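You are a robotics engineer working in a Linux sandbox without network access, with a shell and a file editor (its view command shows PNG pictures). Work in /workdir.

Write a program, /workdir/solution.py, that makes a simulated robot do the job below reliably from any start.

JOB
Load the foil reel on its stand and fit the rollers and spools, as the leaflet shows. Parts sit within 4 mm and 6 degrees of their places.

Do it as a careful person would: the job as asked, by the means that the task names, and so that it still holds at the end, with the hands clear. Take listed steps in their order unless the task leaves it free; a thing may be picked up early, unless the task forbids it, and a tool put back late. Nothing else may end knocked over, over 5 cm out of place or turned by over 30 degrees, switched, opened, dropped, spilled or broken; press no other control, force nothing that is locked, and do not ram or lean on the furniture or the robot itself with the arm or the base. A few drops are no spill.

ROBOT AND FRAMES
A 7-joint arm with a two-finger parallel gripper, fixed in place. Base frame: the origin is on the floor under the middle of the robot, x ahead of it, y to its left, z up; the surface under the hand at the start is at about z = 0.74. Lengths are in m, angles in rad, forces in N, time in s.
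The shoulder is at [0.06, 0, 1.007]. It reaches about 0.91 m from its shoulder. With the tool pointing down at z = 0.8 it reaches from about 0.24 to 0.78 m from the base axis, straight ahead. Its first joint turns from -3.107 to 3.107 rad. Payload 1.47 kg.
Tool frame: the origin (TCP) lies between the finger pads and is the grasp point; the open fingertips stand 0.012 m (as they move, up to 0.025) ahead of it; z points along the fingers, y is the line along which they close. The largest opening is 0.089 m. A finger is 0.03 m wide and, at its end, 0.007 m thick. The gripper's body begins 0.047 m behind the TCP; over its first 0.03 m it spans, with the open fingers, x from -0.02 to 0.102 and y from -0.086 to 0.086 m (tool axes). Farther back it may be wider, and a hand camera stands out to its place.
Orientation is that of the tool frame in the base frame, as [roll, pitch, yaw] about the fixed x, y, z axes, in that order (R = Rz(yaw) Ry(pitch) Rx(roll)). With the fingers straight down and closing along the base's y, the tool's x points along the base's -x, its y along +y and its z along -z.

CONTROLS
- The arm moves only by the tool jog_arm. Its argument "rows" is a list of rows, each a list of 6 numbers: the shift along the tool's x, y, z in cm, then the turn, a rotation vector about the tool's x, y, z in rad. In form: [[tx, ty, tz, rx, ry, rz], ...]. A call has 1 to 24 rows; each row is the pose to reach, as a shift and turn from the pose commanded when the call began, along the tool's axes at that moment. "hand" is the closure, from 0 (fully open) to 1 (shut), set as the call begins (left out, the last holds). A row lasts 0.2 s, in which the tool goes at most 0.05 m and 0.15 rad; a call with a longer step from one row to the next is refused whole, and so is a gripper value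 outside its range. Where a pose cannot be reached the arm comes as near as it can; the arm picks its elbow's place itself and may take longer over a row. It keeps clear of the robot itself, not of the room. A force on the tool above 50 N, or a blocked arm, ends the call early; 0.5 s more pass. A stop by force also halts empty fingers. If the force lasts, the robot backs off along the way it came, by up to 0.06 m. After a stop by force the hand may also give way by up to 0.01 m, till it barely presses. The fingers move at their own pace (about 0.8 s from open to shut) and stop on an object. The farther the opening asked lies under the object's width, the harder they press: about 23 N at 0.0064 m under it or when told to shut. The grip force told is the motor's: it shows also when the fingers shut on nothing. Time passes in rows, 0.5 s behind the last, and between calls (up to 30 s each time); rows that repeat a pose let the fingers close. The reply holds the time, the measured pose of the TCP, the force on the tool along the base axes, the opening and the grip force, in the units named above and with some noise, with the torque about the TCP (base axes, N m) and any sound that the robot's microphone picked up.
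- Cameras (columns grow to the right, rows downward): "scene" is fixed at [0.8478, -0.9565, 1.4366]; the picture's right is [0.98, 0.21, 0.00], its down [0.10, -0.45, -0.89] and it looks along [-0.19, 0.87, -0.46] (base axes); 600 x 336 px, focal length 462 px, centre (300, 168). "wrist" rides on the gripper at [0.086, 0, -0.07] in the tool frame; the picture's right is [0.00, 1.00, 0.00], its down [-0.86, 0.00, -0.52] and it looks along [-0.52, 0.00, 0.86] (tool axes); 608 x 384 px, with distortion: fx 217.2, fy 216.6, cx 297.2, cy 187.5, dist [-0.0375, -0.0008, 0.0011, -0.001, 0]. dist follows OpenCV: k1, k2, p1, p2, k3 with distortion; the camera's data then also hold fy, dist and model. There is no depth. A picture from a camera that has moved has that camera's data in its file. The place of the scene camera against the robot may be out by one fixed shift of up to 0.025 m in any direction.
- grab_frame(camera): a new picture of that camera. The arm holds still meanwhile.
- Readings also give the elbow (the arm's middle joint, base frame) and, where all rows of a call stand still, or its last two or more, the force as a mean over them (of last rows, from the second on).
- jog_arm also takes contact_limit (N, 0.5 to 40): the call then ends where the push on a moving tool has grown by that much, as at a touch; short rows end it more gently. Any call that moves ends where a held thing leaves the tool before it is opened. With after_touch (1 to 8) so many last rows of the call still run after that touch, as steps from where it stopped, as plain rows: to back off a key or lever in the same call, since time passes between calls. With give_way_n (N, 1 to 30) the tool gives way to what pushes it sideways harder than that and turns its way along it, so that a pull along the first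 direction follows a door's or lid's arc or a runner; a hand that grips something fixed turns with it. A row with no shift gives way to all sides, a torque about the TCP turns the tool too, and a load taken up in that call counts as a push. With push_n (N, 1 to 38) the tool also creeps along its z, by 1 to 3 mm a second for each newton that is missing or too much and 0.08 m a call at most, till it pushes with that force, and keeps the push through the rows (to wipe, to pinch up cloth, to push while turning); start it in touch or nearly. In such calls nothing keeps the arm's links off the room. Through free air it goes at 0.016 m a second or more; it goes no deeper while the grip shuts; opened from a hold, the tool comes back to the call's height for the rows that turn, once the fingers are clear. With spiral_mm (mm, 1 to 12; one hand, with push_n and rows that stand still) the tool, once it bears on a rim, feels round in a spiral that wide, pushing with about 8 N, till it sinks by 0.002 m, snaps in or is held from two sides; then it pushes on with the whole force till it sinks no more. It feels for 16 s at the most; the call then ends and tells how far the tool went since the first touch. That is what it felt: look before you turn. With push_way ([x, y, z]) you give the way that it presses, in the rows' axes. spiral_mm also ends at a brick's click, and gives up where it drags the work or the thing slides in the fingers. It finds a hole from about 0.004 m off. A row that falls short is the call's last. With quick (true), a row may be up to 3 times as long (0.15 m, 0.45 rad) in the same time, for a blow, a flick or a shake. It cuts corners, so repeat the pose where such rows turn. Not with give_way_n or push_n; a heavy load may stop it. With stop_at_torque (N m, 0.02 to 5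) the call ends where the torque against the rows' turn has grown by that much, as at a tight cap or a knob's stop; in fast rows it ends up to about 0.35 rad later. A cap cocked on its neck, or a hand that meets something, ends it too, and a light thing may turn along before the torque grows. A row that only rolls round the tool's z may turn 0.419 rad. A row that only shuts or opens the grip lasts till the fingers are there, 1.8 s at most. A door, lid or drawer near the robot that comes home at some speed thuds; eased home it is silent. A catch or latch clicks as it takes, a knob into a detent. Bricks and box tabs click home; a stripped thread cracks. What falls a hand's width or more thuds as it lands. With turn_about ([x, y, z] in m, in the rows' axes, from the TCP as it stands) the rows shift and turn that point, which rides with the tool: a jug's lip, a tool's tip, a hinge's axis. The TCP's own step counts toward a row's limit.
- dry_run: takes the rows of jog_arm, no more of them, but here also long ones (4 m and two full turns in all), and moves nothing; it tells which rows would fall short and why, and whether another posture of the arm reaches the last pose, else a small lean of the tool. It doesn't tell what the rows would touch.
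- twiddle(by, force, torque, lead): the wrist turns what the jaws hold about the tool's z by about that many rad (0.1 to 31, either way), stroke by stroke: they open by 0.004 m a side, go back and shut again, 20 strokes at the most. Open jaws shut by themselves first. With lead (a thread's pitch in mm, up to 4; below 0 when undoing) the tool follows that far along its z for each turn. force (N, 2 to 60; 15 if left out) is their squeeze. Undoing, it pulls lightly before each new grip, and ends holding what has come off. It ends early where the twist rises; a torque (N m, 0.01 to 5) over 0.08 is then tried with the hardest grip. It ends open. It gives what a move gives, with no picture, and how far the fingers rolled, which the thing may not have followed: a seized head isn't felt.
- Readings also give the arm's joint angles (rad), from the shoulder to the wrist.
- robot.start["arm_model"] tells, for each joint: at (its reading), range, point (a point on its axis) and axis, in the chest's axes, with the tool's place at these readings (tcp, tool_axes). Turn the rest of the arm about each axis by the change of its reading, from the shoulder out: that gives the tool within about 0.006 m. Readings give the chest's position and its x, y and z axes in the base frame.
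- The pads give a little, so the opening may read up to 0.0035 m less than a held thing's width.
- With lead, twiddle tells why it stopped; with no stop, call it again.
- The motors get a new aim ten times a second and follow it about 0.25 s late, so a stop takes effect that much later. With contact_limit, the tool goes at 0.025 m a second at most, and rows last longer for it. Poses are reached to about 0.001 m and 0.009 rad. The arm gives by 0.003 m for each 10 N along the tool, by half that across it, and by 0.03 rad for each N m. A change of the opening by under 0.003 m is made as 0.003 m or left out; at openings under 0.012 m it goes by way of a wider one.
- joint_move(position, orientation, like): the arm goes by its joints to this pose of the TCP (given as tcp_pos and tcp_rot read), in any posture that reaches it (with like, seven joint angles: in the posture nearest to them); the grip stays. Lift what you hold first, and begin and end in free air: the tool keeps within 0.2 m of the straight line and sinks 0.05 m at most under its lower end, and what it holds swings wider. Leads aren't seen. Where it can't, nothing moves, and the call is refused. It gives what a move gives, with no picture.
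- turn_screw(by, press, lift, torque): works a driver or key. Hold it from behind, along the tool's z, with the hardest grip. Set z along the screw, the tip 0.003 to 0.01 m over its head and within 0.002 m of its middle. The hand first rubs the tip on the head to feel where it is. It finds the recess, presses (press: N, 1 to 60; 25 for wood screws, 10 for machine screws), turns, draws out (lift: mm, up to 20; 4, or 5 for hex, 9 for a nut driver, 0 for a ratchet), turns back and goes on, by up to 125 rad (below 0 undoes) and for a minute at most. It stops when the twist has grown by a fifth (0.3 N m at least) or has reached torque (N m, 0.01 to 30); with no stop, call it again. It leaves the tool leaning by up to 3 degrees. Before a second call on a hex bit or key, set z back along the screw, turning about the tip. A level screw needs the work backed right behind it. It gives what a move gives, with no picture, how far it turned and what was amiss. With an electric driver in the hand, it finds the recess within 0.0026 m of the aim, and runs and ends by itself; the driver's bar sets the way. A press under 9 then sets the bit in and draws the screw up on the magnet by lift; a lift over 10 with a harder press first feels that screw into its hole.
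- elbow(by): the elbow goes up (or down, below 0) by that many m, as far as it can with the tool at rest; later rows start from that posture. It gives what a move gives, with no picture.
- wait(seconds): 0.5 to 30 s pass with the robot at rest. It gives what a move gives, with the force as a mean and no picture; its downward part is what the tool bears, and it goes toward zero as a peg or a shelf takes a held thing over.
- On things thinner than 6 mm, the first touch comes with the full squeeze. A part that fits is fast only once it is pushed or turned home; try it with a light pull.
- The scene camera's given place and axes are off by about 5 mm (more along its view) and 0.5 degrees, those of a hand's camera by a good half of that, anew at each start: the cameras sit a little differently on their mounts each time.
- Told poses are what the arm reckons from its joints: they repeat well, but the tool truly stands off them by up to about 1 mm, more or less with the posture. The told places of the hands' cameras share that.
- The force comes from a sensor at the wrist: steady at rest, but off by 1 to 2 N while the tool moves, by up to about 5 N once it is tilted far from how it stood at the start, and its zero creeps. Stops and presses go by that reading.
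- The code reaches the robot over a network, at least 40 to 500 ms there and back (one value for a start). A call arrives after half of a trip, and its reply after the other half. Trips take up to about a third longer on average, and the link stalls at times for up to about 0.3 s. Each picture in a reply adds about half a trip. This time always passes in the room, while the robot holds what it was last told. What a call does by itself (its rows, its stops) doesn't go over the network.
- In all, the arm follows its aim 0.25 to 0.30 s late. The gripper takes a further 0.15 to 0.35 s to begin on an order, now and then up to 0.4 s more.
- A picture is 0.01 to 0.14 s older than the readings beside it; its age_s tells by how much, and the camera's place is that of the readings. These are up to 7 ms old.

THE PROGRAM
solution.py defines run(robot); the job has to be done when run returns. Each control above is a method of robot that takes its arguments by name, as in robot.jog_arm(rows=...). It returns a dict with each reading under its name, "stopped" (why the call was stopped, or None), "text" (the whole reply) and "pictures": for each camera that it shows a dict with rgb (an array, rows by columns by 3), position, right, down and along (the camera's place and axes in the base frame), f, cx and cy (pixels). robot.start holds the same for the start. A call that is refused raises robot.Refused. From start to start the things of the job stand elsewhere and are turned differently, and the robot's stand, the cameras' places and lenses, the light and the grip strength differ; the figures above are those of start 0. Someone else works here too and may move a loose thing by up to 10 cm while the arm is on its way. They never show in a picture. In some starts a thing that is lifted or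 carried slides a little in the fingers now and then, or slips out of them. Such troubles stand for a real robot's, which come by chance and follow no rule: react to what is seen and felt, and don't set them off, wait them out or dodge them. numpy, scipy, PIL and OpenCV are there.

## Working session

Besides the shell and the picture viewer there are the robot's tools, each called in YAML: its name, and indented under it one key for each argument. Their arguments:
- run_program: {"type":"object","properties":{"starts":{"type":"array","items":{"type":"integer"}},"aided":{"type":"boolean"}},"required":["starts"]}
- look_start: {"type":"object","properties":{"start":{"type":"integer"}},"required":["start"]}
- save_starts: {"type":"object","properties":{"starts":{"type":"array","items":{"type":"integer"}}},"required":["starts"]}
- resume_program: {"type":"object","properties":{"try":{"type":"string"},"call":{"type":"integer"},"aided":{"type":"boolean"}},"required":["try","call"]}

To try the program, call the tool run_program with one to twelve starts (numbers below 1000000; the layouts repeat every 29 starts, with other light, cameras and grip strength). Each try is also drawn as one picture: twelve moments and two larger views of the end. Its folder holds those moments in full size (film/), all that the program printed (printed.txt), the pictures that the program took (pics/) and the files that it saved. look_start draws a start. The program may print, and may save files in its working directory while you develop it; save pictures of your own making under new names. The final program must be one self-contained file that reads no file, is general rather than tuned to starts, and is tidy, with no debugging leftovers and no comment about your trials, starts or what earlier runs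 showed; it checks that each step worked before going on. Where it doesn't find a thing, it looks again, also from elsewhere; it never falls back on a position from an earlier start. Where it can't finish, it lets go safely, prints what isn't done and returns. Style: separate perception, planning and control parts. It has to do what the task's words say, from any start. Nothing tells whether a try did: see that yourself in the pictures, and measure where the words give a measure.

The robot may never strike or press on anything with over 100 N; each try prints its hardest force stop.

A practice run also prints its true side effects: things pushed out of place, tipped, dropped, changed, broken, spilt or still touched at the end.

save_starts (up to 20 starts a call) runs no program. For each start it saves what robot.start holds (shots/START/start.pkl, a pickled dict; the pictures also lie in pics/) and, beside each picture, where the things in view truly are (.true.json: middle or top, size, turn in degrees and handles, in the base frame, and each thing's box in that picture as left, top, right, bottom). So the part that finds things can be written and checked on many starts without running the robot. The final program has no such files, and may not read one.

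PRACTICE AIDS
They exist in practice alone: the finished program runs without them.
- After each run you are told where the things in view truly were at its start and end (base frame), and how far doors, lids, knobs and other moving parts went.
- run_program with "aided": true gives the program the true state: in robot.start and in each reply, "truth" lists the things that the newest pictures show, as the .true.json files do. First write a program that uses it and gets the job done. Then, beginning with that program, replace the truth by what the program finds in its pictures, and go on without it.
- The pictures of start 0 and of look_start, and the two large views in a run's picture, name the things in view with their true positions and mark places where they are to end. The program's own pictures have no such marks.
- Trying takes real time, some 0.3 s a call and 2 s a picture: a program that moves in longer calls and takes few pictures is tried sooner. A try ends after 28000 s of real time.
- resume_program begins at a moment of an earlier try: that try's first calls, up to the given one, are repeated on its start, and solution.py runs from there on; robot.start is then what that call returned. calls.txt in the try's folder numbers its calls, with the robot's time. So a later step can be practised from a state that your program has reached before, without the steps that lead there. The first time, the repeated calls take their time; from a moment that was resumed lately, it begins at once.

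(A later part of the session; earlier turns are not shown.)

```bash
cd /workdir; cat src/d_planning.py
```

```text
# =============================================================================
# Planning
# =============================================================================

class Kinematics:
    """The arm's joints, from the robot's own description; poses are in the base frame."""

    LOW = np.array([-2.9, -1.0, -0.1, 0.45, -2.9, -1.2, -2.93])
    HIGH = np.array([2.9, 1.9, 0.1, 3.06, 2.9, 2.85, 2.93])
    STRAIGHT_WRIST = 0.2
    MOVING = [0, 1, 3, 4, 5, 6]  # the third joint stays at zero, which keeps the elbow up

    def __init__(self, start):
        model = start["arm_model"]
        chest = pose(np.array(start["chest axes"], float).T, 1000 * np.array(start["chest position"]))
        self.at = np.array(model["at"])
        self.points = apply(chest, 1000 * np.array(model["point"]))
        self.axes = unit(np.array(model["axis"]) @ chest[:3, :3].T)
        self.tool = tool_pose(start)
        self.shoulder = self.points[1]
        self.camera = invert(self.tool) @ View(start["pictures"]["wrist"]).told

    def forward(self, joints):
        """Tool poses, and a point on and the direction of each joint's axis, for rows of joint angles."""
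        T = np.tile(np.eye(4), (len(joints), 1, 1))
        points, axes = [], []
        for point, axis, angle in zip(self.points, self.axes, (joints - self.at).T):
            points.append(T[:, :3, :3] @ point + T[:, :3, 3])
            axes.append(T[:, :3, :3] @ axis)
            cross = np.cross(np.eye(3), axis)
            R = np.eye(3) + np.sin(angle)[:, None, None] * cross + (1 - np.cos(angle))[:, None, None] * (cross @ cross)
            T[:, :3, 3] += np.einsum("nij,nj->ni", T[:, :3, :3], point - R @ point)
            T[:, :3, :3] = T[:, :3, :3] @ R
        return T @ self.tool, np.stack(points, 1), np.stack(axes, 1)

    def track(self, goals, seeds, rounds=16):
        """The joint angles near the seeds that reach the goals, and what each posture costs."""
        joints = np.array(seeds, float)
        joints[:, 2] = 0
        reached = np.zeros(len(joints), bool)
        for _ in range(rounds):
            todo = np.flatnonzero(~reached)
            if not len(todo):
                break
            T, points, axes = self.forward(joints[todo])
            twist = Rotation.from_matrix(goals[todo, :3, :3] @ T[:, :3, :3].transpose(0, 2, 1)).as_rotvec()
            error = np.hstack([(goals[todo, :3, 3] - T[:, :3, 3]) / 300, twist])
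            J = np.concatenate([np.cross(axes, T[:, None, :3, 3] - points) / 300, axes], 2)[:, self.MOVING]
            step = (J @ np.linalg.solve(J.transpose(0, 2, 1) @ J + 2e-4 * np.eye(6), error[..., None]))[..., 0]
            step *= 0.6 / np.maximum(np.abs(step).max(1, keepdims=True), 0.6)
            joints[np.ix_(todo, self.MOVING)] += step
            joints[:, 3] = np.maximum(joints[:, 3], self.LOW[3] - 0.03)
            reached[todo] = np.abs(error).max(1) < 1e-3
        margins = np.column_stack([np.minimum(joints - self.LOW, self.HIGH - joints)[:, self.MOVING],
                                   np.abs(joints[:, 5]) - self.STRAIGHT_WRIST])
        cost = 6 * np.sum(np.maximum(0.35 - margins, 0) ** 2, 1) + 0.05 * joints[:, 4] ** 2 + 0.2 * (joints[:, 5] < 0)
        return joints, np.where(reached & (margins.min(1) > 0), cost, np.inf)

    def solve_with_wrist(self, goals, bend):
        wrist = goals[:, :3, 3] - 230 * goals[:, :3, 2] - self.shoulder
        heading = np.arctan2(wrist[:, 1], wrist[:, 0])
        outward = np.column_stack([np.cos(heading), np.sin(heading), 0 * heading])
        pointing = goals[:, :3, 2]
        ahead, aside = np.sum(pointing * outward, 1), np.cross(outward, pointing)[:, 2]
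        elbow = np.interp(np.linalg.norm(wrist, axis=1), [250, 450, 600, 700], [2.7, 2.0, 1.3, 0.8])
        dip = np.interp(elbow, [0.8, 2.7], [0.3, 1.2])
        seeds = np.column_stack([
            heading, dip + np.pi / 2 - elbow, 0 * heading, elbow,
            np.arctan2(bend * aside, bend * (-np.cos(dip) * pointing[:, 2] - np.sin(dip) * ahead)),
            bend * np.arccos(np.clip(np.cos(dip) * ahead - np.sin(dip) * pointing[:, 2], -0.9, 0.95)), 0 * heading])
        turned = self.forward(seeds)[0][:, :3, :3].transpose(0, 2, 1) @ goals[:, :3, :3]
        seeds[:, 6] = np.arctan2(turned[:, 1, 0] - turned[:, 0, 1], turned[:, 0, 0] + turned[:, 1, 1])
        joints, _ = self.track(goals, seeds)
        joints[:, [4, 6]] = (joints[:, [4, 6]] + np.pi) % (2 * np.pi) - np.pi
        return self.track(goals, joints, 1)

    def solve(self, goals):
        """An easy posture for each goal, and its cost (infinite where there is none)."""
        goals = np.array(goals)
        joints, cost = self.solve_with_wrist(goals, 1)
        poor = np.flatnonzero((cost > 0.5) & (joints[:, 5] < 1.3) & (joints[:, 3] > 1.5))
        if len(poor):
            other, price = self.solve_with_wrist(goals[poor], -1)
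            better = price < cost[poor]
            joints[poor[better]], cost[poor[better]] = other[better], price[better]
        return joints, cost

    def links(self, joints):
        """Centres and radii of balls that cover the wrist and the forearm."""
        T, points, axes = self.forward(joints)
        balls = [(T[:, :3, 3] - back * T[:, :3, 2], 50) for back in (175, 215, 255)]
        balls += [(points[:, 4] - back * axes[:, 4], 55) for back in (70, 150, 230, 310)]
        balls += [(points[:, 4], 72), (points[:, 3], 75)]
        return np.stack([centre for centre, _ in balls], 1), np.array([radius for _, radius in balls])


class Room:
    """How far the points of the work space are from the nearest of some solids, kept on a grid."""

    CORNER, STEP, SHAPE = np.array([-600.0, -270.0, -22.0]), 2.5, np.array([500, 264, 128])
    RANGE, GRAIN = 25.0, 0.2

    def __init__(self, solids, base=None):
        self.grid = np.full(self.SHAPE, self.RANGE / self.GRAIN, np.int8) if base is None else base.grid.copy()
        self.bulky = [solid for solid in solids if solid.reach > 18] + ([] if base is None else base.bulky)
        for solid in solids:
            low, high = (np.clip(np.ceil((corner - self.CORNER) / self.STEP), 0, self.SHAPE).astype(int)
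                         for corner in (solid.corners.min(0) - self.RANGE, solid.corners.max(0) + self.RANGE))
            for x in range(low[0], high[0], 16):
                cells = np.s_[x:min(x + 16, high[0]), low[1]:high[1], low[2]:high[2]]
                distance = solid.distance(self.CORNER + self.STEP * np.moveaxis(np.mgrid[cells], 0, -1))
                self.grid[cells] = np.minimum(self.grid[cells], np.round(np.maximum(distance, -9) / self.GRAIN))

    def gaps(self, cloud, poses):
        """The least distance of the cloud from the solids, at each of the poses."""
        poses = np.array(poses)
        turns = (poses[:, :3, :3] / self.STEP).astype(np.float32)
        cells = turns @ cloud.T.astype(np.float32) + ((poses[:, :3, 3] - self.CORNER) / self.STEP)[..., None].astype(np.float32)
        cells = np.clip(cells, 0, (self.SHAPE - 1).astype(np.float32)[:, None])
        index = (cells + 0.5).astype(np.int32)
        distance = self.grid[index[:, 0], index[:, 1], index[:, 2]].astype(np.float32)
        least = distance.min(1, keepdims=True)
        close = (distance < least + 2 / self.GRAIN) & (np.abs(least * self.GRAIN - 4) < 6)
        distance[close] = ndimage.map_coordinates(self.grid, cells.transpose(1, 0, 2)[:, close], np.float32, order=1)
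        return distance.min(1) * self.GRAIN

    def ball_gap(self, centres, radii):
        return min((solid.distance(centres) - radii).min() for solid in self.bulky)


class Grasp:
    """A way to hold a part: its pose in the tool frame and the opening at which the pads touch it.

    top is the way in the tool frame that had best point up, for a part heavy enough to swing round between the pads.
    """

    def __init__(self, hold, width, cost=0.0, top=(0, 0, 0)):
        self.hold, self.width, self.cost, self.top = hold, width, cost, top


def on_pad(points, tip, margin):
    """The share of the points (tool x and z) that lie on the pad by at least the margin."""
    return np.mean((np.abs(points[:, 0]) < PAD_HALF - margin) & (points[:, 2] < tip - margin)
                   & (points[:, 2] > tip - PAD_LENGTH + margin))


def round_grasps(kind):
    """Grasps across a round stretch, with the tool leaning along the part's axis by various angles."""
    grasps = []
    for (low, high, radius), lean in itertools.product(kind.sections, range(-180, 180, 15)):
        tip, turned = tip_ahead(2 * radius), turn(rad(lean) * Y)
        stretch = np.linspace(max(low, (low + high) / 2 - 18), min(high, (low + high) / 2 + 18), 13)
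        for across, deep in itertools.product((-13, -11, -7, 0, 7, 11, 13), (2.5, 4, 6.5, 10, 15, 21)):
            hold = shift(across, 0, tip - deep) @ turned @ shift(0, 0, -(low + high) / 2)
            line = apply(hold, stretch[:, None] * Z)
            shares = [on_pad(line, tip, margin) for margin in (0, 2, 4, 6)]
            if shares[0] < 0.65:
                continue
            ends = on_pad(line[[0, -1]], tip, 1) if kind is SPOOL else 1  # only its flanges touch the pads
            lever = abs(apply(hold, kind.balance * Z)[0])
            cost = 3 * (1 - np.mean(shares)) + 1.5 * (1 - ends) + 0.01 * lever + 0.3 * abs(np.sin(2 * rad(lean)))
            grasps.append(Grasp(hold, 2 * radius, cost + 0.005 * abs(deep - 12)))
    return grasps


def wall_grasps(kind):
    """Grasps of the reel by its wall, with one corner of a pad in the core and the tool askew so as to pass the shaft.

    The pads are tilted till that corner bears on the core too, and so the reel cannot droop.
    """
    grasps = []
    for (skew, deep, cost), camera, inner in itertools.product(
            ((40, 19, 0.2), (45, 19, 0), (50, 18, 1)), (-1, 1), (-1, 1)):
        a = rad(skew)
        half_chord = deep / np.sin(2 * a)
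        corner = deep * np.tan(a) - half_chord
        level = np.sqrt(kind.bore ** 2 - half_chord ** 2)
        tilt = np.arcsin((np.sqrt(kind.bore ** 2 - corner ** 2) - level) / deep)
        width = (kind.radius - level) * np.cos(tilt)
        pointing = np.array([np.sin(a) * camera, 0, -np.cos(a)])
        tip = np.array([camera * (corner + PAD_HALF * np.cos(a)), width / 2, PAD_HALF * np.sin(a) - deep])
        hold = invert(shift(0, level, kind.half_length) @ turn(tilt * X)
                      @ frame(tip - tip_ahead(width) * pointing, pointing, -camera * inner * np.cross(Y, pointing)))
        grasps.append(Grasp(hold, width, cost, hold[:3, 1]))
    return grasps


def end_grasps(kind):
    """Grasps by the end faces, good only for moving a part to a better place."""
    width = 2 * kind.half_length
    if width > MAX_OPENING - 12:
        return []
    return [Grasp(frame([across, 0, tip_ahead(width) - deep], side * Y), width, 1 + 4 / deep)
            for across, deep, side in itertools.product((-8, 0, 8), (4, 7, 11), (-1, 1))]


@functools.lru_cache(maxsize=None)
def grasps_of(kind):
    """The grasps of a kind in which no more of the hand than the pads comes near it, best first."""
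    grasps = []
    for grasp in wall_grasps(kind) if kind is REEL else round_grasps(kind):
        gap = kind.solid(grasp.hold).distance(hand_cloud(grasp.width + 6)).min()
        if gap > 1.2:
            grasp.cost += 0.4 * max(2.5 - gap, 0)
            grasps.append(grasp)
    return sorted(grasps, key=lambda grasp: grasp.cost)


class Move:
    """A tool pose with its posture; where a part is taken or left, also the opening to come with and the part's path."""

    def __init__(self, tool, joints, cost=0.0):
        self.tool, self.joints, self.cost = tool, joints, cost
        self.gape = self.carry = None


class Load:
    """What travels with the tool: points on it, the way in it that should stay up, and how low it may swing."""

    def __init__(self, cloud, top=(0, 0, 0), floor=TABLE_Z):
        self.cloud, self.top, self.floor = cloud, np.array(top, float), floor


class HoleHunt:
    """Where a hole may be, across the way into it, given the spots at which the part has met its rim."""

    def __init__(self, centre, way, sight):
        axes = frame([0, 0, 0], way, sight)[:3, :2]  # a view places a thing worst along its line of sight
        steps = np.array(list(itertools.product(np.arange(-4, 4.1, 0.25), np.arange(-2.5, 2.6, 0.25))))
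        self.spots = centre + steps @ axes.T
        self.odds = (1 + np.sum((steps / [1.3, 0.7]) ** 2, 1) / 3) ** -2.5

    def after_miss(self, spot):
        """The likeliest spot, now that this one has failed."""
        self.odds *= 1 - 0.92 * np.exp(-(np.linalg.norm(self.spots - spot, axis=1) / 0.85) ** 4)
        return self.spots[self.odds.argmax()]


class Planner:
    """Chooses grasps, postures and paths, in the board frame, from what the scene holds."""

    STAND_OFF, LIFT, FREE = 42.0, 25.0, 18.0
    UP = [shift(LIFT * Z)]
    TAKING, LEAVING = (16, 11, 7), (9, 6, 4)  # by how much the jaws may be wider than the part

    def __init__(self, kinematics, scene):
        self.kinematics, self.scene = kinematics, scene
        self.fixtures = Room([s for s in STAND + HOLDERS if s.reach > 3] + CRADLES + KEEP_OUT + [BOARD, TABLE])

    def room(self, without=None):
        return Room([p.solid() for p in self.scene.parts if p.pose is not None and p is not without], self.fixtures)

    def in_base(self, poses):
        return self.scene.board @ np.array(poses)

    def arm_gap(self, room, joints):
        centres, radii = self.kinematics.links(np.array(joints))
        from_column = np.linalg.norm((centres[:, :3] - self.kinematics.shoulder)[..., :2], axis=-1).min() - 150
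        return min(room.ball_gap(apply(invert(self.scene.board), centres), radii), from_column)

    def follow(self, poses, joints):
        """The postures along the poses, starting from joints; None where the arm cannot follow."""
        path, cost = self.kinematics.track(self.in_base(poses), np.tile(joints, (len(poses), 1)))
        return path if np.isfinite(cost).all() and np.abs(np.diff(path, axis=0)).max() < 0.3 else None

    @staticmethod
    def path(tool, corners):
        """Tool poses along straight legs, through the corners given as moves away from tool."""
        poses = [tool]
        for corner in corners:
            start, end = poses[-1], corner @ tool
            count = int(np.linalg.norm((end - start)[:3, 3]) / 8) + 1
            poses += [between(start, end, (k + 1) / count) for k in range(count)]
        return poses

    # ----- taking and leaving parts

    @staticmethod
    def both_ways(at, reversible):
        return [at, at @ turn(np.pi * X)] if reversible else [at]

    @staticmethod
    def spins(poses):
        """The poses turned all round their z axes, one of each with its x axis as far up as it goes."""
        return np.array([at @ turn(roll * Z) for at in poses for roll in
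                         np.arctan2(at[2, 1], at[2, 0]) * (abs(at[2, 2]) < 0.95) + rad(np.arange(0, 360, 10))])

    @staticmethod
    def squeeze_cost(gap):
        return np.where(gap > 0.8, 0.05 * np.maximum(6 - gap, 0) ** 2, np.inf)

    def options(self, grasps, spins, room):
        """For each grasp, the tool poses on the spins that are free and in reach, cheapest first."""
        tools = spins[None] @ np.array([invert(grasp.hold) for grasp in grasps])[:, None]
        up = tools[..., 2, :]
        tops = np.array([[grasp.top] for grasp in grasps])
        heel = np.sum(tops * (tops - up[..., :3]), -1)
        cost = 0.5 * (1 + up[..., 2]) + 0.3 * np.abs(up[..., 1]) + np.maximum(-up[..., 0], 0) + 6 * heel
        cost[(up[..., 2] > 0.2) | (up[..., 3] - 47 * up[..., 2] - 40 * np.abs(up[..., 1]) < TABLE_Z)] = np.inf
        tight = np.zeros(cost.shape)
        for k, grasp in enumerate(grasps):
            hopeful = np.isfinite(cost[k])
            if hopeful.any():
                tight[k, hopeful] = self.squeeze_cost(room.gaps(hand_cloud(grasp.width + 4)[::3], tools[k, hopeful]))
        hopeful = np.isfinite(cost + tight)
        joints = np.zeros(cost.shape + (7,))
        if hopeful.any():
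            joints[hopeful], strain = self.kinematics.solve(self.in_base(tools[hopeful]))
            cost[hopeful] += strain
            cost += 3 * np.any(tops, -1) * (joints[..., 5] < 0)  # to flip the wrist would turn the part over
        return [[(cost[g, k] + tight[g, k], Move(tools[g, k], joints[g, k], cost[g, k]))
                 for k in np.argsort(cost[g] + tight[g]) if np.isfinite(cost[g, k] + tight[g, k])]
                for g in range(len(grasps))]

    def vet(self, move, grasp, kind, room, carry, spares):
        """What it costs in tight spots to come with open jaws to a part's pose and to carry it along carry."""
        back, carried = self.path(move.tool, [shift(-self.STAND_OFF * move.tool[:3, 2])]), self.path(move.tool, carry)
        least = room.gaps(hand_cloud(grasp.width), carried).min()
        solid = kind.solid(grasp.hold)
        best = np.inf
        for spare in spares if least > 0.8 else ():
            gape = min(grasp.width + spare, MAX_OPENING)
            own = min(solid.distance(hand_cloud(gape) - way * Z).min() for way in (0, 8, 16, 28))
            cost = (self.squeeze_cost(min(least, room.gaps(hand_cloud(gape), back).min()))
                    + self.squeeze_cost(own + 6 - min(spares[0] / 2, 5)))
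            if own > 1 and cost < best:
                best, move.gape, move.carry = float(cost), gape, carry
        if np.isfinite(best):
            paths = [self.follow(poses, move.joints) for poses in (back, carried)]
            if any(path is None for path in paths) or self.arm_gap(room, np.vstack(paths)) < 8:
                return np.inf
        return best

    def cheapest(self, options, ceiling, *terms):
        best = None
        for hope, move in options:
            if hope >= ceiling - 0.05:
                break
            move.cost += self.vet(move, *terms)
            if move.cost < ceiling:
                best, ceiling = move, move.cost
        return best

    def transfer(self, part, grasps, source, lift, goals, carry, room):
        """The best of the grasps to take the part from source to one of the goals: (grasp, take, leave).

        lift and carry lead from the source and from the goal into free air.
        """
        sources, goals = self.spins(self.both_ways(source, part.kind is REEL)), self.spins(goals)
        best, ceiling, patience = None, np.inf, 4
        for first in range(0, len(grasps), 30):
            batch = grasps[first:first + 30]
            patience -= best is not None
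            if batch[0].cost > ceiling - 0.2 or patience == 0:
                break
            pairs = [(g, t) for g, t in zip(batch, self.options(batch, sources, room)) if t]
            leaves = self.options([g for g, _ in pairs], goals, room) if pairs else []
            hopes = [(g.cost + t[0][0] + s[0][0], g, t, s) for (g, t), s in zip(pairs, leaves) if s]
            for hope, grasp, takes, leaves in sorted(hopes, key=lambda entry: entry[0]):
                if hope > ceiling - 0.1:
                    break
                left = ceiling - grasp.cost
                take = self.cheapest(takes, left - leaves[0][0], grasp, part.kind, room, lift, self.TAKING)
                leave = take and self.cheapest(leaves, left - take.cost, grasp, part.kind, room, carry, self.LEAVING)
                if leave:
                    best, ceiling = (grasp, take, leave), grasp.cost + take.cost + leave.cost
        return best

    def lift(self, part, room):
        """The short straight move that best frees the part from what it lies on or under."""
        if part.engaged:
            return [shift(-part.way)]
        ways = [Z] + [unit(way) for way in itertools.product((-1, 0, 1), (-1, 0, 1), (1, 0.15)) if any(way[:2])]
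        cloud = apply(part.pose, part.kind.cloud)
        gaps = np.array([room.gaps(cloud, [shift(length * way) for length in np.linspace(0, self.LIFT, 6)]) for way in ways])
        merit = 3 * np.minimum(gaps - gaps[:, :1], 0).min(1) + np.minimum(gaps[:, -1], 5) + 5 * np.array(ways)[:, 2]
        return [shift(self.LIFT * ways[merit.argmax()])]

    def plan(self, part, source=None):
        """How to take the part from where it is straight to its seat; None if no grasp does both."""
        room = self.room(part)
        source, lift = (part.pose, self.lift(part, room)) if source is None else (source, self.UP)
        return self.transfer(part, grasps_of(part.kind), source, lift,
                             self.both_ways(part.goal, part.kind.reversible), part.lead_in, room)

    def leaving(self, part, grasp, goals, carry, like=None):
        """How to leave a part, held as it is, at one of the goals, preferably with the tool much as in like."""
        room, spins = self.room(part), self.spins(goals)
        if like is not None:
            at = like.tool @ grasp.hold
            goal = max(goals, key=lambda goal: goal[:3, 2] @ at[:3, 2])
            tool = frame(goal[:3, 3], goal[:3, 2], at[:3, 0]) @ invert(grasp.hold)
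            move = Move(tool, self.kinematics.track(self.in_base([tool]), [like.joints])[0][0])
            if np.isfinite(self.vet(move, grasp, part.kind, room, carry, self.LEAVING)):
                return move
        return self.cheapest(self.options([grasp], spins, room)[0], np.inf, grasp, part.kind, room, carry, self.LEAVING)

    def resting_places(self, part, near):
        """Lists of poses in which the part could be set down, each list at one free spot that is easy to reach."""
        foot = apply(invert(self.scene.board), self.kinematics.shoulder)
        spots = np.array([(x, y, 0.0) for x in range(-380, 381, 20) for y in range(-120, 121, 20)])
        others = [s for s in self.scene.solids(part) if s.reach > 3]
        clear = np.min([solid.distance(spots + 5 * Z) for solid in others], 0) - part.kind.body.reach
        merit = np.minimum(clear, 55) - 0.15 * np.abs(np.linalg.norm((spots - foot)[:, :2], axis=1) - 560)
        merit -= 0.02 * np.linalg.norm(spots - near, axis=1)
        chosen = []
        for k in np.argsort(-merit):
            if clear[k] > 8 and len(chosen) < 3 and all(np.linalg.norm(spots[k] - spot) > 70 for spot in chosen):
                chosen.append(spots[k])
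        places = [[shift(spot + height * Z) @ turn(yaw * Z) @ turn(rad(tilt) * Y)
                   for yaw in (rad(np.arange(0, 360, 45)) if tilt % 180 else [0])]
                  for spot, (tilt, height) in itertools.product(chosen, part.kind.rests[:2])]
        return [[part.cradle]] + places if part.kind is REEL else places

    def relocation(self, part):
        """How to take the part and set it down where a straight plan exists; None if there is no such way."""
        kind, room = part.kind, self.room(part)
        lift = self.lift(part, room)
        grasps = sorted(grasps_of(kind) + end_grasps(kind), key=lambda grasp: grasp.cost)
        options = self.options(grasps, self.spins(self.both_ways(part.pose, kind is REEL)), room)
        grasps = [grasp for grasp, takes in zip(grasps, options)
                  if self.cheapest(takes[:6], np.inf, grasp, kind, room, lift, self.TAKING)]
        for places in self.resting_places(part, part.pose[:3, 3]) if grasps else ():
            goals = [goal for place in places if self.plan(part, place) for goal in self.both_ways(place, kind.reversible)]
            plan = goals and self.transfer(part, grasps, part.pose, lift, goals, self.UP, room)
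            if plan:
                return plan
        return None

    # ----- looking and travelling

    def lookout(self, target, way, distance, joints, cloud, room):
        """A pose from which the hand's camera sees the target from about that far, looking about that way."""
        aim = frame(target, way)
        views = [(aim @ turn(rad(off) * np.array([np.cos(side), np.sin(side), 0])) @ turn(roll * Z)
                  @ shift(0, 0, -distance * far) @ turn(-rad(10) * X), 0.04 * off + 2 * (far - 1))
                 for off in (0, 15, 30) for side in rad(np.arange(0, 360 if off else 1, 60))
                 for roll in rad(np.arange(0, 360, 20)) for far in (1, 1.2, 1.5)]
        tools = np.array([camera for camera, _ in views]) @ invert(self.kinematics.camera)
        postures, cost = self.kinematics.solve(self.in_base(tools))
        cost += [price for _, price in views] + 0.7 * (1 + tools[:, 2, 2]) + 0.1 * np.abs(postures - joints).max(1)
        for k in np.argsort(cost)[:np.isfinite(cost).sum()]:
            if room.gaps(cloud[::3], tools[[k]])[0] > self.FREE + 2 and self.arm_gap(room, postures[[k]]) > 25:
                return Move(tools[k], postures[k])
        return None

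    def exits(self, move, load, room):
        """Ways straight out into free air from a move, as (cost, the move at their end)."""
        gap = room.gaps(load.cloud, [move.tool])[0]
        headroom = apply(move.tool, load.cloud)[:, 2].min() - load.floor
        found = [(0, move)] if gap > self.FREE and headroom > 0 else []
        others = [unit(way) for way in itertools.product((-1, 0, 1), (-1, 0, 1), (0, 1)) if any(way[:2])]
        for rank, way in enumerate([Z, -move.tool[:3, 2]] + others):
            poses = [shift(length * way) @ move.tool for length in range(0, 211, 7)]
            gaps = room.gaps(load.cloud[::2], poses)
            joints, cost = self.kinematics.track(self.in_base(poses), np.tile(move.joints, (len(poses), 1)))
            jumps = np.abs(np.diff(joints, axis=0, prepend=joints[:1])).max(1)
            sound = np.cumprod((gaps > min(gap - 0.5, 6)) & np.isfinite(cost) & (jumps < 0.25))
            found += [(7 * k + 15 * min(rank, 2), Move(poses[k], joints[k])) for k in (2, 4, 7, 11, 16, 22, 30)
                      if sound[k] and gaps[k] > self.FREE and headroom + 7 * k * way[2] > 0]
        return sorted(found, key=lambda entry: entry[0])

    def swing_is_free(self, corners, load, room):
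        """Whether the arm may go by its joints through these postures."""
        joints = np.vstack([np.linspace(a, b, int(np.abs(b - a).max() / 0.025) + 2) for a, b in zip(corners, corners[1:])])
        tools = invert(self.scene.board) @ self.kinematics.forward(joints)[0]
        upright = tools[:, 2, :3] @ load.top
        return (tools[:, 2, 3].min() > TABLE_Z and tools[:, 2, 2].max() < 0.4 and upright.min() > upright[[0, -1]].min() - 0.25
                and (tools[:, 2, :3] @ load.cloud[::4].T + tools[:, 2, 3:]).min() > load.floor - 8
                and all(room.gaps(load.cloud[::4], tools[k::5]).min() > self.FREE - 4 for k in range(min(5, len(tools))))
                and self.arm_gap(room, joints[::2]) > 10)

    def route(self, start, goal, load, room):
        """A way from start to goal: (end of the straight way out, postures to swing through, start of the way in)."""
        pairs = [(a + b + 0.5 * max(a, b), out, entry)
                 for (a, out), (b, entry) in itertools.product(self.exits(start, load, room), self.exits(goal, load, room))]
        pairs.sort(key=lambda pair: pair[0])
        chance = np.random.default_rng(0)
        for spread in (0.12, 0.3, 0.6) if pairs else ():
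            routes = [(cost, out, [], entry) for cost, out, entry in (pairs[:60] if spread < 0.2 else pairs[60::7][:100])]
            for _ in range(400):
                cost, out, entry = pairs[int(min(len(pairs), 2000 * spread) * chance.random() ** 2)]
                bend = spread * (chance.normal(size=7) * [0.7, 1, 0, 1, 1, 1, 0.5] - [0, 0.7, 0, 0, 0, 0, 0])
                via = out.joints + chance.uniform(0.3, 0.7) * (entry.joints - out.joints) + bend
                if np.all((via > self.kinematics.LOW + 0.05) & (via < self.kinematics.HIGH - 0.05)) and abs(via[5]) > 0.3:
                    routes.append((cost + 30 + 250 * np.linalg.norm(bend), out, [via], entry))
            for _, out, vias, entry in sorted(routes, key=lambda route: route[0]):
                corners = [out.joints] + vias + [entry.joints]
                if self.swing_is_free(corners, load, room):
                    legs = zip(corners, corners[1:])
                    return out, [q for a, b in legs for q in np.linspace(a, b, self.pieces(a, b) + 1)[1:]], entry
        return None

    @staticmethod
    def pieces(start, end):
        """Into how many moves a swing is cut, so that each stays near a straight line."""
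        return int(np.max(np.abs(end - start) / [0.9, 0.9, 0.9, 1.2, 1.2, 1.2, 3.0])) + 1
```

```bash
cd /workdir; cat src/e_control.py src/f_job.py
```

```text
# =============================================================================
# Control
# =============================================================================

class Arm:
    """The robot's controls, in mm and poses of the base frame."""

    MOST_ROWS = 24

    def __init__(self, robot):
        self.robot, self.reading = robot, robot.start

    @property
    def tool(self):
        return tool_pose(self.reading)

    @property
    def joints(self):
        return np.array(self.reading["joint angles"], float)

    @property
    def opening(self):
        return 1000 * self.reading["opening"]

    @property
    def force(self):
        return np.array(self.reading["ft_force"], float)

    def jog(self, poses, **options):
        """Goes through the poses, one to a row; tells whether the call ran to its end."""
        steps = [invert(self.tool) @ at for at in poses]
        rows = [[*map(float, step[:3, 3] / 10), *map(float, turn_vector(step))] for step in steps]
        self.reading = self.robot.jog_arm(rows=rows, **options)
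        return not self.reading["stopped"]

    def glide(self, goal, stride=25.0, **options):
        """Goes straight to the goal, by stride mm a row; tells whether nothing stopped it."""
        while True:
            start = self.tool
            way = invert(start) @ goal
            count = int(max(np.linalg.norm(way[:3, 3]) / stride, np.linalg.norm(turn_vector(way)) / 0.1)) + 1
            if not self.jog([between(start, goal, (k + 1) / count) for k in range(min(count, self.MOST_ROWS))], **options):
                return False
            if count <= self.MOST_ROWS:
                return True
            if np.linalg.norm(self.tool[:3, 3] - start[:3, 3]) < stride:
                return False

    def swing(self, goal, joints):
        orientation = Rotation.from_matrix(goal[:3, :3]).as_euler("xyz")
        self.reading = self.robot.joint_move(position=(goal[:3, 3] / 1000).tolist(), orientation=orientation.tolist(),
                                             like=joints.tolist())
        return not self.reading["stopped"]

    def set_opening(self, opening):
        self.jog([self.tool], hand=float(np.clip(1 - opening / MAX_OPENING, 0, 1)))

    def pause(self):
        self.reading = self.robot.wait(seconds=0.5)

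    def view(self, opening=None):
        picture = self.robot.grab_frame(camera="wrist")["pictures"]["wrist"]
        return View(picture, self.tool, self.opening if opening is None else opening)


# =============================================================================
# The job
# =============================================================================

class Setback(Exception):
    """A step did not work; the part is tried again from a fresh look."""


def heading(azimuth, dip):
    return np.array([np.cos(rad(dip)) * np.cos(rad(azimuth)), np.cos(rad(dip)) * np.sin(rad(azimuth)), -np.sin(rad(dip))])


class Job:
    """Runs the steps, in the board frame."""

    TRIES = 8
    STIFFNESS = 6.7  # N for each mm that the arm gives sideways
    STAND_MIDDLE = np.array([-20.0, 10.0, 30.0])

    def __init__(self, robot):
        self.robot = robot
        self.arm, self.scene = Arm(robot), Scene()
        self.planner = Planner(Kinematics(robot.start), self.scene)
        self.board = None                # the board's pose by the newest view
        self.part = self.grasp = None    # what the hand holds, and how

    # ----- moving

    @property
    def tool(self):
        return invert(self.board) @ self.arm.tool

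    def cloud(self):
        cloud = hand_cloud(max(self.arm.opening, 19))
        return np.vstack([cloud, apply(self.grasp.hold, self.part.kind.cloud)]) if self.part else cloud

    def mind_grip(self):
        if self.part and self.arm.opening < self.grasp.width / 3:
            self.part.lost_at = (self.tool @ self.grasp.hold)[:3, 3] * [1, 1, 0]
            self.part = self.grasp = None
            raise Setback("it slipped out of the fingers")

    def glide(self, tool, *pace, **options):
        free = self.arm.glide(self.board @ tool, *pace, **options)
        if self.part and not free:
            self.arm.pause()
        self.mind_grip()
        return free

    def near(self, move, offset):
        """The move shifted by an offset."""
        tool = shift(offset) @ move.tool
        return Move(tool, self.planner.kinematics.track(self.planner.in_base([tool]), [move.joints])[0][0])

    def travel(self, goal):
        """Goes to the goal through free air."""
        start = Move(self.tool, self.arm.joints)
        route = self.planner.route(start, goal, self.cloud(), self.planner.room())
        if route is None:
            raise Setback("there is no free way there")
        out, postures, entry = route
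        done = out is start or self.glide(out.tool, 15)
        poses = list(self.planner.kinematics.forward(np.array(postures))[0][:-1]) + [self.board @ entry.tool]
        done = done and all(self.arm.swing(at, joints) for at, joints in zip(poses, postures))
        if not (done and (entry is goal or self.glide(goal.tool, 12))):
            self.arm.pause()
            self.mind_grip()
            raise Setback("the arm was stopped on its way")

    # ----- looking

    def look(self):
        self.mind_grip()
        held = [(self.part.kind, self.grasp.hold)] if self.part else []
        view = self.scene.register(self.arm.view(self.arm.opening + (1 if self.part else 0)), held)
        self.board = view.board
        return view

    def go_to_see(self, target, azimuth, dip, distance):
        move = self.planner.lookout(np.array(target, float), heading(azimuth, dip), distance, self.arm.joints,
                                    self.cloud(), self.planner.room())
        if move is None:
            raise Setback("there is no pose to look from")
        self.travel(move)

    def views_of(self, *sights, look=None):
        """Views from those of the sights (target, azimuth, dip, distance) that the arm can get to."""
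        views = []
        for sight in sights:
            with contextlib.suppress(Setback):
                self.go_to_see(*sight)
                views.append((look or self.look)())
        return views

    def stand_views(self):
        """Views that may show the stand: the one at the start, then from above where the scene camera suggests."""
        yield View(self.robot.start["pictures"]["wrist"], tool_pose(self.robot.start))
        for azimuth, dip in ((90, 80), (180, 60), (0, 60)):
            for _, board in guess_boards(View(self.robot.grab_frame(camera="scene")["pictures"]["scene"]))[:2]:
                self.scene.board = self.board = board
                yield from self.views_of((self.STAND_MIDDLE, azimuth, dip, 350), look=self.arm.view)

    def survey(self):
        """Finds the board and the camera's mount, then the parts."""
        scene = self.scene
        for part in scene.parts:
            part.pose = part.cradle
        for view in self.stand_views():
            if scene.find_board(view):
                self.board = scene.board
                sights = [(self.STAND_MIDDLE, azimuth, dip, 220) for azimuth, dip in ((180, 42), (270, 82), (90, 50), (0, 45))]
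                views = [view] + self.views_of(*sights, look=self.arm.view)
                if len(views) > 3 and scene.calibrate(views):
                    break
        else:
            for part in scene.parts:
                part.pose = None
            raise Setback("the stand was not found")
        self.board = scene.board
        views += self.views_of(((290, 10, 0), 30, 70, 270), ((330, 10, 0), 200, 65, 270))
        for part in scene.parts:
            if part.cradle is not None:
                part.pose = scene.check(part, part.cradle, views, spreads_of(2, 2))
        for part in scene.parts:
            if part.pose is None:
                part.pose = scene.search(part, views[::-1])

    def find(self, part):
        """Looks for a part round where it went missing, then all over the work, from more and more sides."""
        spots = [(x, 0, 0) for x in (290, -290, 0)]
        if part.lost_at is not None:
            spots = [part.lost_at] + sorted(spots, key=lambda spot: np.linalg.norm(spot - part.lost_at))
        for sides in (((30, 70), (200, 65)), ((100, 50), (290, 65))):
            for spot in spots:
                views = self.views_of(*[(spot, azimuth, dip, 280) for azimuth, dip in sides])
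                part.pose = self.scene.on_its_way(part, views)
                if part.pose is None:
                    part.pose = self.scene.search(part, views)
                if part.pose is not None:
                    return
        raise Setback("it was not found")

    # ----- taking and leaving a part

    def back_off(self, aside=(0, 0, 0)):
        """Draws the open fingers clear of what they are round."""
        goal = shift(aside) @ self.tool @ shift(0, 0, -self.planner.STAND_OFF)
        return any(self.glide(goal, 4.0, contact_limit=limit) for limit in (8, 12, 16))

    def pick(self, part, grasp, take):
        """Comes up to the part, looks at it closely and grips it."""
        def short_of(distance):
            return seen @ invert(expected) @ take.tool @ shift(0, 0, -distance)

        expected = part.pose
        self.arm.set_opening(take.gape)
        self.travel(self.near(take, -self.planner.STAND_OFF * take.tool[:3, 2]))
        seen = part.pose = self.scene.check(part, expected, [self.look()], spreads_of((4, 4, 0.4), (0.5, 2, 6)))
        if seen is None:
            part.lost_at = expected[:3, 3] * [1, 1, 0]
            self.scene.refuted.append(expected[:3, 3])
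            raise Setback("it is not where it was")
        if np.abs(apply(seen, part.kind.cloud) - apply(expected, part.kind.cloud)).max() > 4:
            raise Setback("it has moved")
        self.glide(short_of(self.planner.STAND_OFF - 4), 5.0)
        if not (self.glide(short_of(12), 3.0, contact_limit=6) and self.glide(short_of(0), 1.5, contact_limit=6)):
            self.glide(short_of(self.planner.STAND_OFF), 10.0)
            raise Setback("the fingers touched something")
        self.arm.set_opening(0)
        self.arm.pause()
        if abs(self.arm.opening - grasp.width + 0.7) > 3.5:
            self.arm.set_opening(take.gape)
            self.back_off()
            raise Setback("the fingers did not close on it")
        miss = invert(self.tool) @ short_of(0)  # the pads centre the part and square it, but leave the rest of the miss
        hold = shift(miss[:3, 3] * [1, 0, 1]) @ turn(turn_vector(miss) * Y) @ grasp.hold
        self.part, self.grasp = part, Grasp(hold, grasp.width, top=grasp.top)
        part.pose = None

    def let_go(self, gape, aside=(0, 0, 0)):
        self.part.pose = self.tool @ self.grasp.hold
        self.part = self.grasp = None
        self.arm.set_opening(gape)
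        self.back_off(aside)

    def aim(self, leave, goals, carry):
        """Brings the held part to carry before a goal, by how it shows in the hand; gives the move onto the goal."""
        part, grasp = self.part, self.grasp
        for _ in range(4):
            start = self.near(leave, carry)
            if np.abs(start.joints - self.arm.joints).max() > 0.35 or np.abs(start.tool - self.tool).max() > 12:
                self.travel(start)
            else:
                self.glide(start.tool, 5.0)
            before = apply(grasp.hold, part.kind.cloud)
            hold = self.scene.fit_held(part, grasp.hold, self.look())
            if hold is None:
                raise Setback("it does not show in the hand as it should")
            grasp.hold = hold
            leave = self.planner.leaving(part, grasp, goals, carry, leave)
            if leave is None:
                raise Setback("it lies badly in the hand")
            if np.abs(apply(hold, part.kind.cloud) - before).max() < 2.5 and np.abs(leave.joints - start.joints).max() < 1.2:
                break
        return leave

    def put_down(self, leave):
        lift = self.planner.LIFT * Z
        with contextlib.suppress(Setback):
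            leave = self.aim(leave, [leave.part_pose], lift)
        self.glide(shift(lift) @ leave.tool, 5.0)
        if self.glide(shift(3 * Z) @ leave.tool, 2.0, contact_limit=5):
            self.glide(shift(-2 * Z) @ leave.tool, 0.5, contact_limit=2.5)
        self.let_go(leave.gape)

    # ----- seating a part

    def insert(self, part, home):
        """Runs the held part along its way until the tool is at home; tells whether it got there."""
        def place():
            offset = self.tool[:3, 3] - home[:3, 3]
            return -offset @ way, offset - (offset @ way) * way

        way, pressed = part.way, part.threaded and not part.short
        beyond = 4 if pressed else 0 if part.short else 1
        self.arm.pause()
        tare, (left, _) = self.arm.force, place()
        centre, hunt, rim, shove = np.zeros(3), None, np.inf, 12
        for _ in range(28):
            entering = left > part.run - 36
            slow = entering or left < 12
            to = max(left - (14 if part.threaded else 7), -beyond) if slow else max(left - 45, 8)
            limit = shove if part.threaded and not entering else 6
            free = self.glide(shift(centre - to * way) @ home, 0.6 if slow else 2.5, contact_limit=limit)
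            push, (left, beside) = (self.arm.force - tare) @ self.board[:3, :3], place()
            note("insert", left=left, free=free, push=push, beside=beside)
            resistance, blocked = -push @ way, not free or -push @ way > limit
            if (left < 2.2 and (blocked or to == -beyond)) or (left < 0.4 and not pressed):
                self.glide(shift(-max(resistance, 0) / self.STIFFNESS * way) @ self.tool)
                return True
            sideways = push + resistance * way
            if np.linalg.norm(sideways) > (4 if blocked else 1.5):
                centre = beside + sideways / self.STIFFNESS
            elif blocked:
                if left < rim - 3:
                    hunt, rim = HoleHunt(centre, way, (home @ self.planner.kinematics.camera)[:3, 2]), left
                centre = hunt.after_miss(beside)
            if blocked:
                shove = min(shove + 4, 24)
                self.glide(shift(-1.5 * way) @ self.tool, 1.5)
                self.glide(shift(centre - (left + 4) * way) @ home, 1.5)
                left, _ = place()
        self.glide(shift(centre - part.run * way) @ home, 2.5, contact_limit=15)
        return False

    def seat(self, part, leave, engaged):
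        goals, carry = self.planner.both_ways(part.goal, part.kind.reversible), -part.run * part.way
        for attempt in range(3):
            if engaged and attempt == 0:
                home = shift((part.errors(self.tool @ self.grasp.hold)[0] - part.short) * part.way) @ self.tool
            else:
                leave = self.aim(leave, goals, carry)
                home = leave.tool
                self.glide(shift(carry) @ home, 5.0)
            if self.insert(part, home):
                self.let_go(leave.gape, -2 * part.way * part.threaded)
                return
        raise Setback("it would not go in")

    def confirm(self, part):
        """Sees where a part has come to rest after it was let go."""
        expected = part.pose
        part.pose = self.scene.check(part, expected, [self.look()], spreads_of(2, 2))
        for azimuth, dip in ((150, 55), (60, 55)):
            if not part.seated:
                views = self.views_of((expected[:3, 3], azimuth, dip, 170))
                part.pose = self.scene.check(part, expected, views, spreads_of(3, 3))
        part.lost_at = expected[:3, 3] * [1, 1, 0]

    # ----- the whole

    def attempt(self, part):
        """Takes the part to its seat or, where no grasp allows that, to a place from which one does."""
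        if part.pose is None:
            self.find(part)
            if part.seated:
                return
        plan = self.planner.plan(part)
        straight, engaged = plan is not None, part.engaged
        plan = plan or self.planner.relocation(part)
        if plan is None:
            part.lost_at, part.pose = part.pose[:3, 3] * [1, 1, 0], None
            raise Setback("no grasp reaches it")
        grasp, take, leave = plan
        self.pick(part, grasp, take)
        if not (straight and engaged):
            self.glide(shift(self.planner.LIFT * Z) @ self.tool, 5.0)
        if straight:
            self.seat(part, leave, engaged)
            self.confirm(part)
        else:
            leave.part_pose = leave.tool @ grasp.hold
            self.put_down(leave)

    def free_hand(self):
        """Sets down what the hand still holds."""
        if self.part is None:
            return
        part = self.part
        for places in self.planner.resting_places(part, self.tool[:3, 3]):
            goals = [goal for place in places for goal in self.planner.both_ways(place, part.kind.reversible)]
            leave = self.planner.leaving(part, self.grasp, goals, self.planner.LIFT * Z)
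            if leave is not None:
                leave.part_pose = leave.tool @ self.grasp.hold
                with contextlib.suppress(Setback):
                    self.travel(self.near(leave, self.planner.LIFT * Z))
                    self.put_down(leave)
            if self.part is None:
                return
        with contextlib.suppress(Setback):
            self.glide(shift(-250 * Z) @ self.tool, 2.0, contact_limit=4)
            self.let_go(min(self.grasp.width + 10, MAX_OPENING))

    def fit(self, part):
        for _ in range(self.TRIES):
            try:
                if not part.seated:
                    self.attempt(part)
            except (Setback, self.robot.Refused) as trouble:
                print(f"{part.kind.name}: {trouble}")
                self.free_hand()
        if not part.seated:
            raise Setback(f"the {part.kind.name} could not be fitted")

    def inspect(self):
        """Measures every part on the stand anew, and leaves the hand well above it."""
        views = self.views_of(*[(self.STAND_MIDDLE + (0, 0, 25), azimuth, dip, 240)
                                for azimuth, dip in ((150, 50), (40, 50), (90, 75))])
        for part in self.scene.parts:
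            part.lost_at = part.seat[:3, 3] * [1, 1, 0]
            if any(self.scene.in_sight(part, part.seat, view) > 0.3 for view in views):
                part.pose = self.scene.check(part, part.pose, views, spreads_of(3, 3))

    def run(self):
        try:
            self.survey()
            for _ in range(3):
                for part in self.scene.parts:
                    self.fit(part)
                self.inspect()
                if all(part.seated for part in self.scene.parts):
                    break
        except (Setback, self.robot.Refused) as trouble:
            print(f"Stopped: {trouble}.")
            if self.board is not None:
                self.views_of((self.STAND_MIDDLE, 90, 75, 300), look=self.arm.pause)
        missing = [part.kind.name for part in self.scene.parts if not part.seated]
        print("Not done: " + ", ".join(missing) + "." if missing else "All parts are in their places.")


def run(robot):
    Job(robot).run()
```

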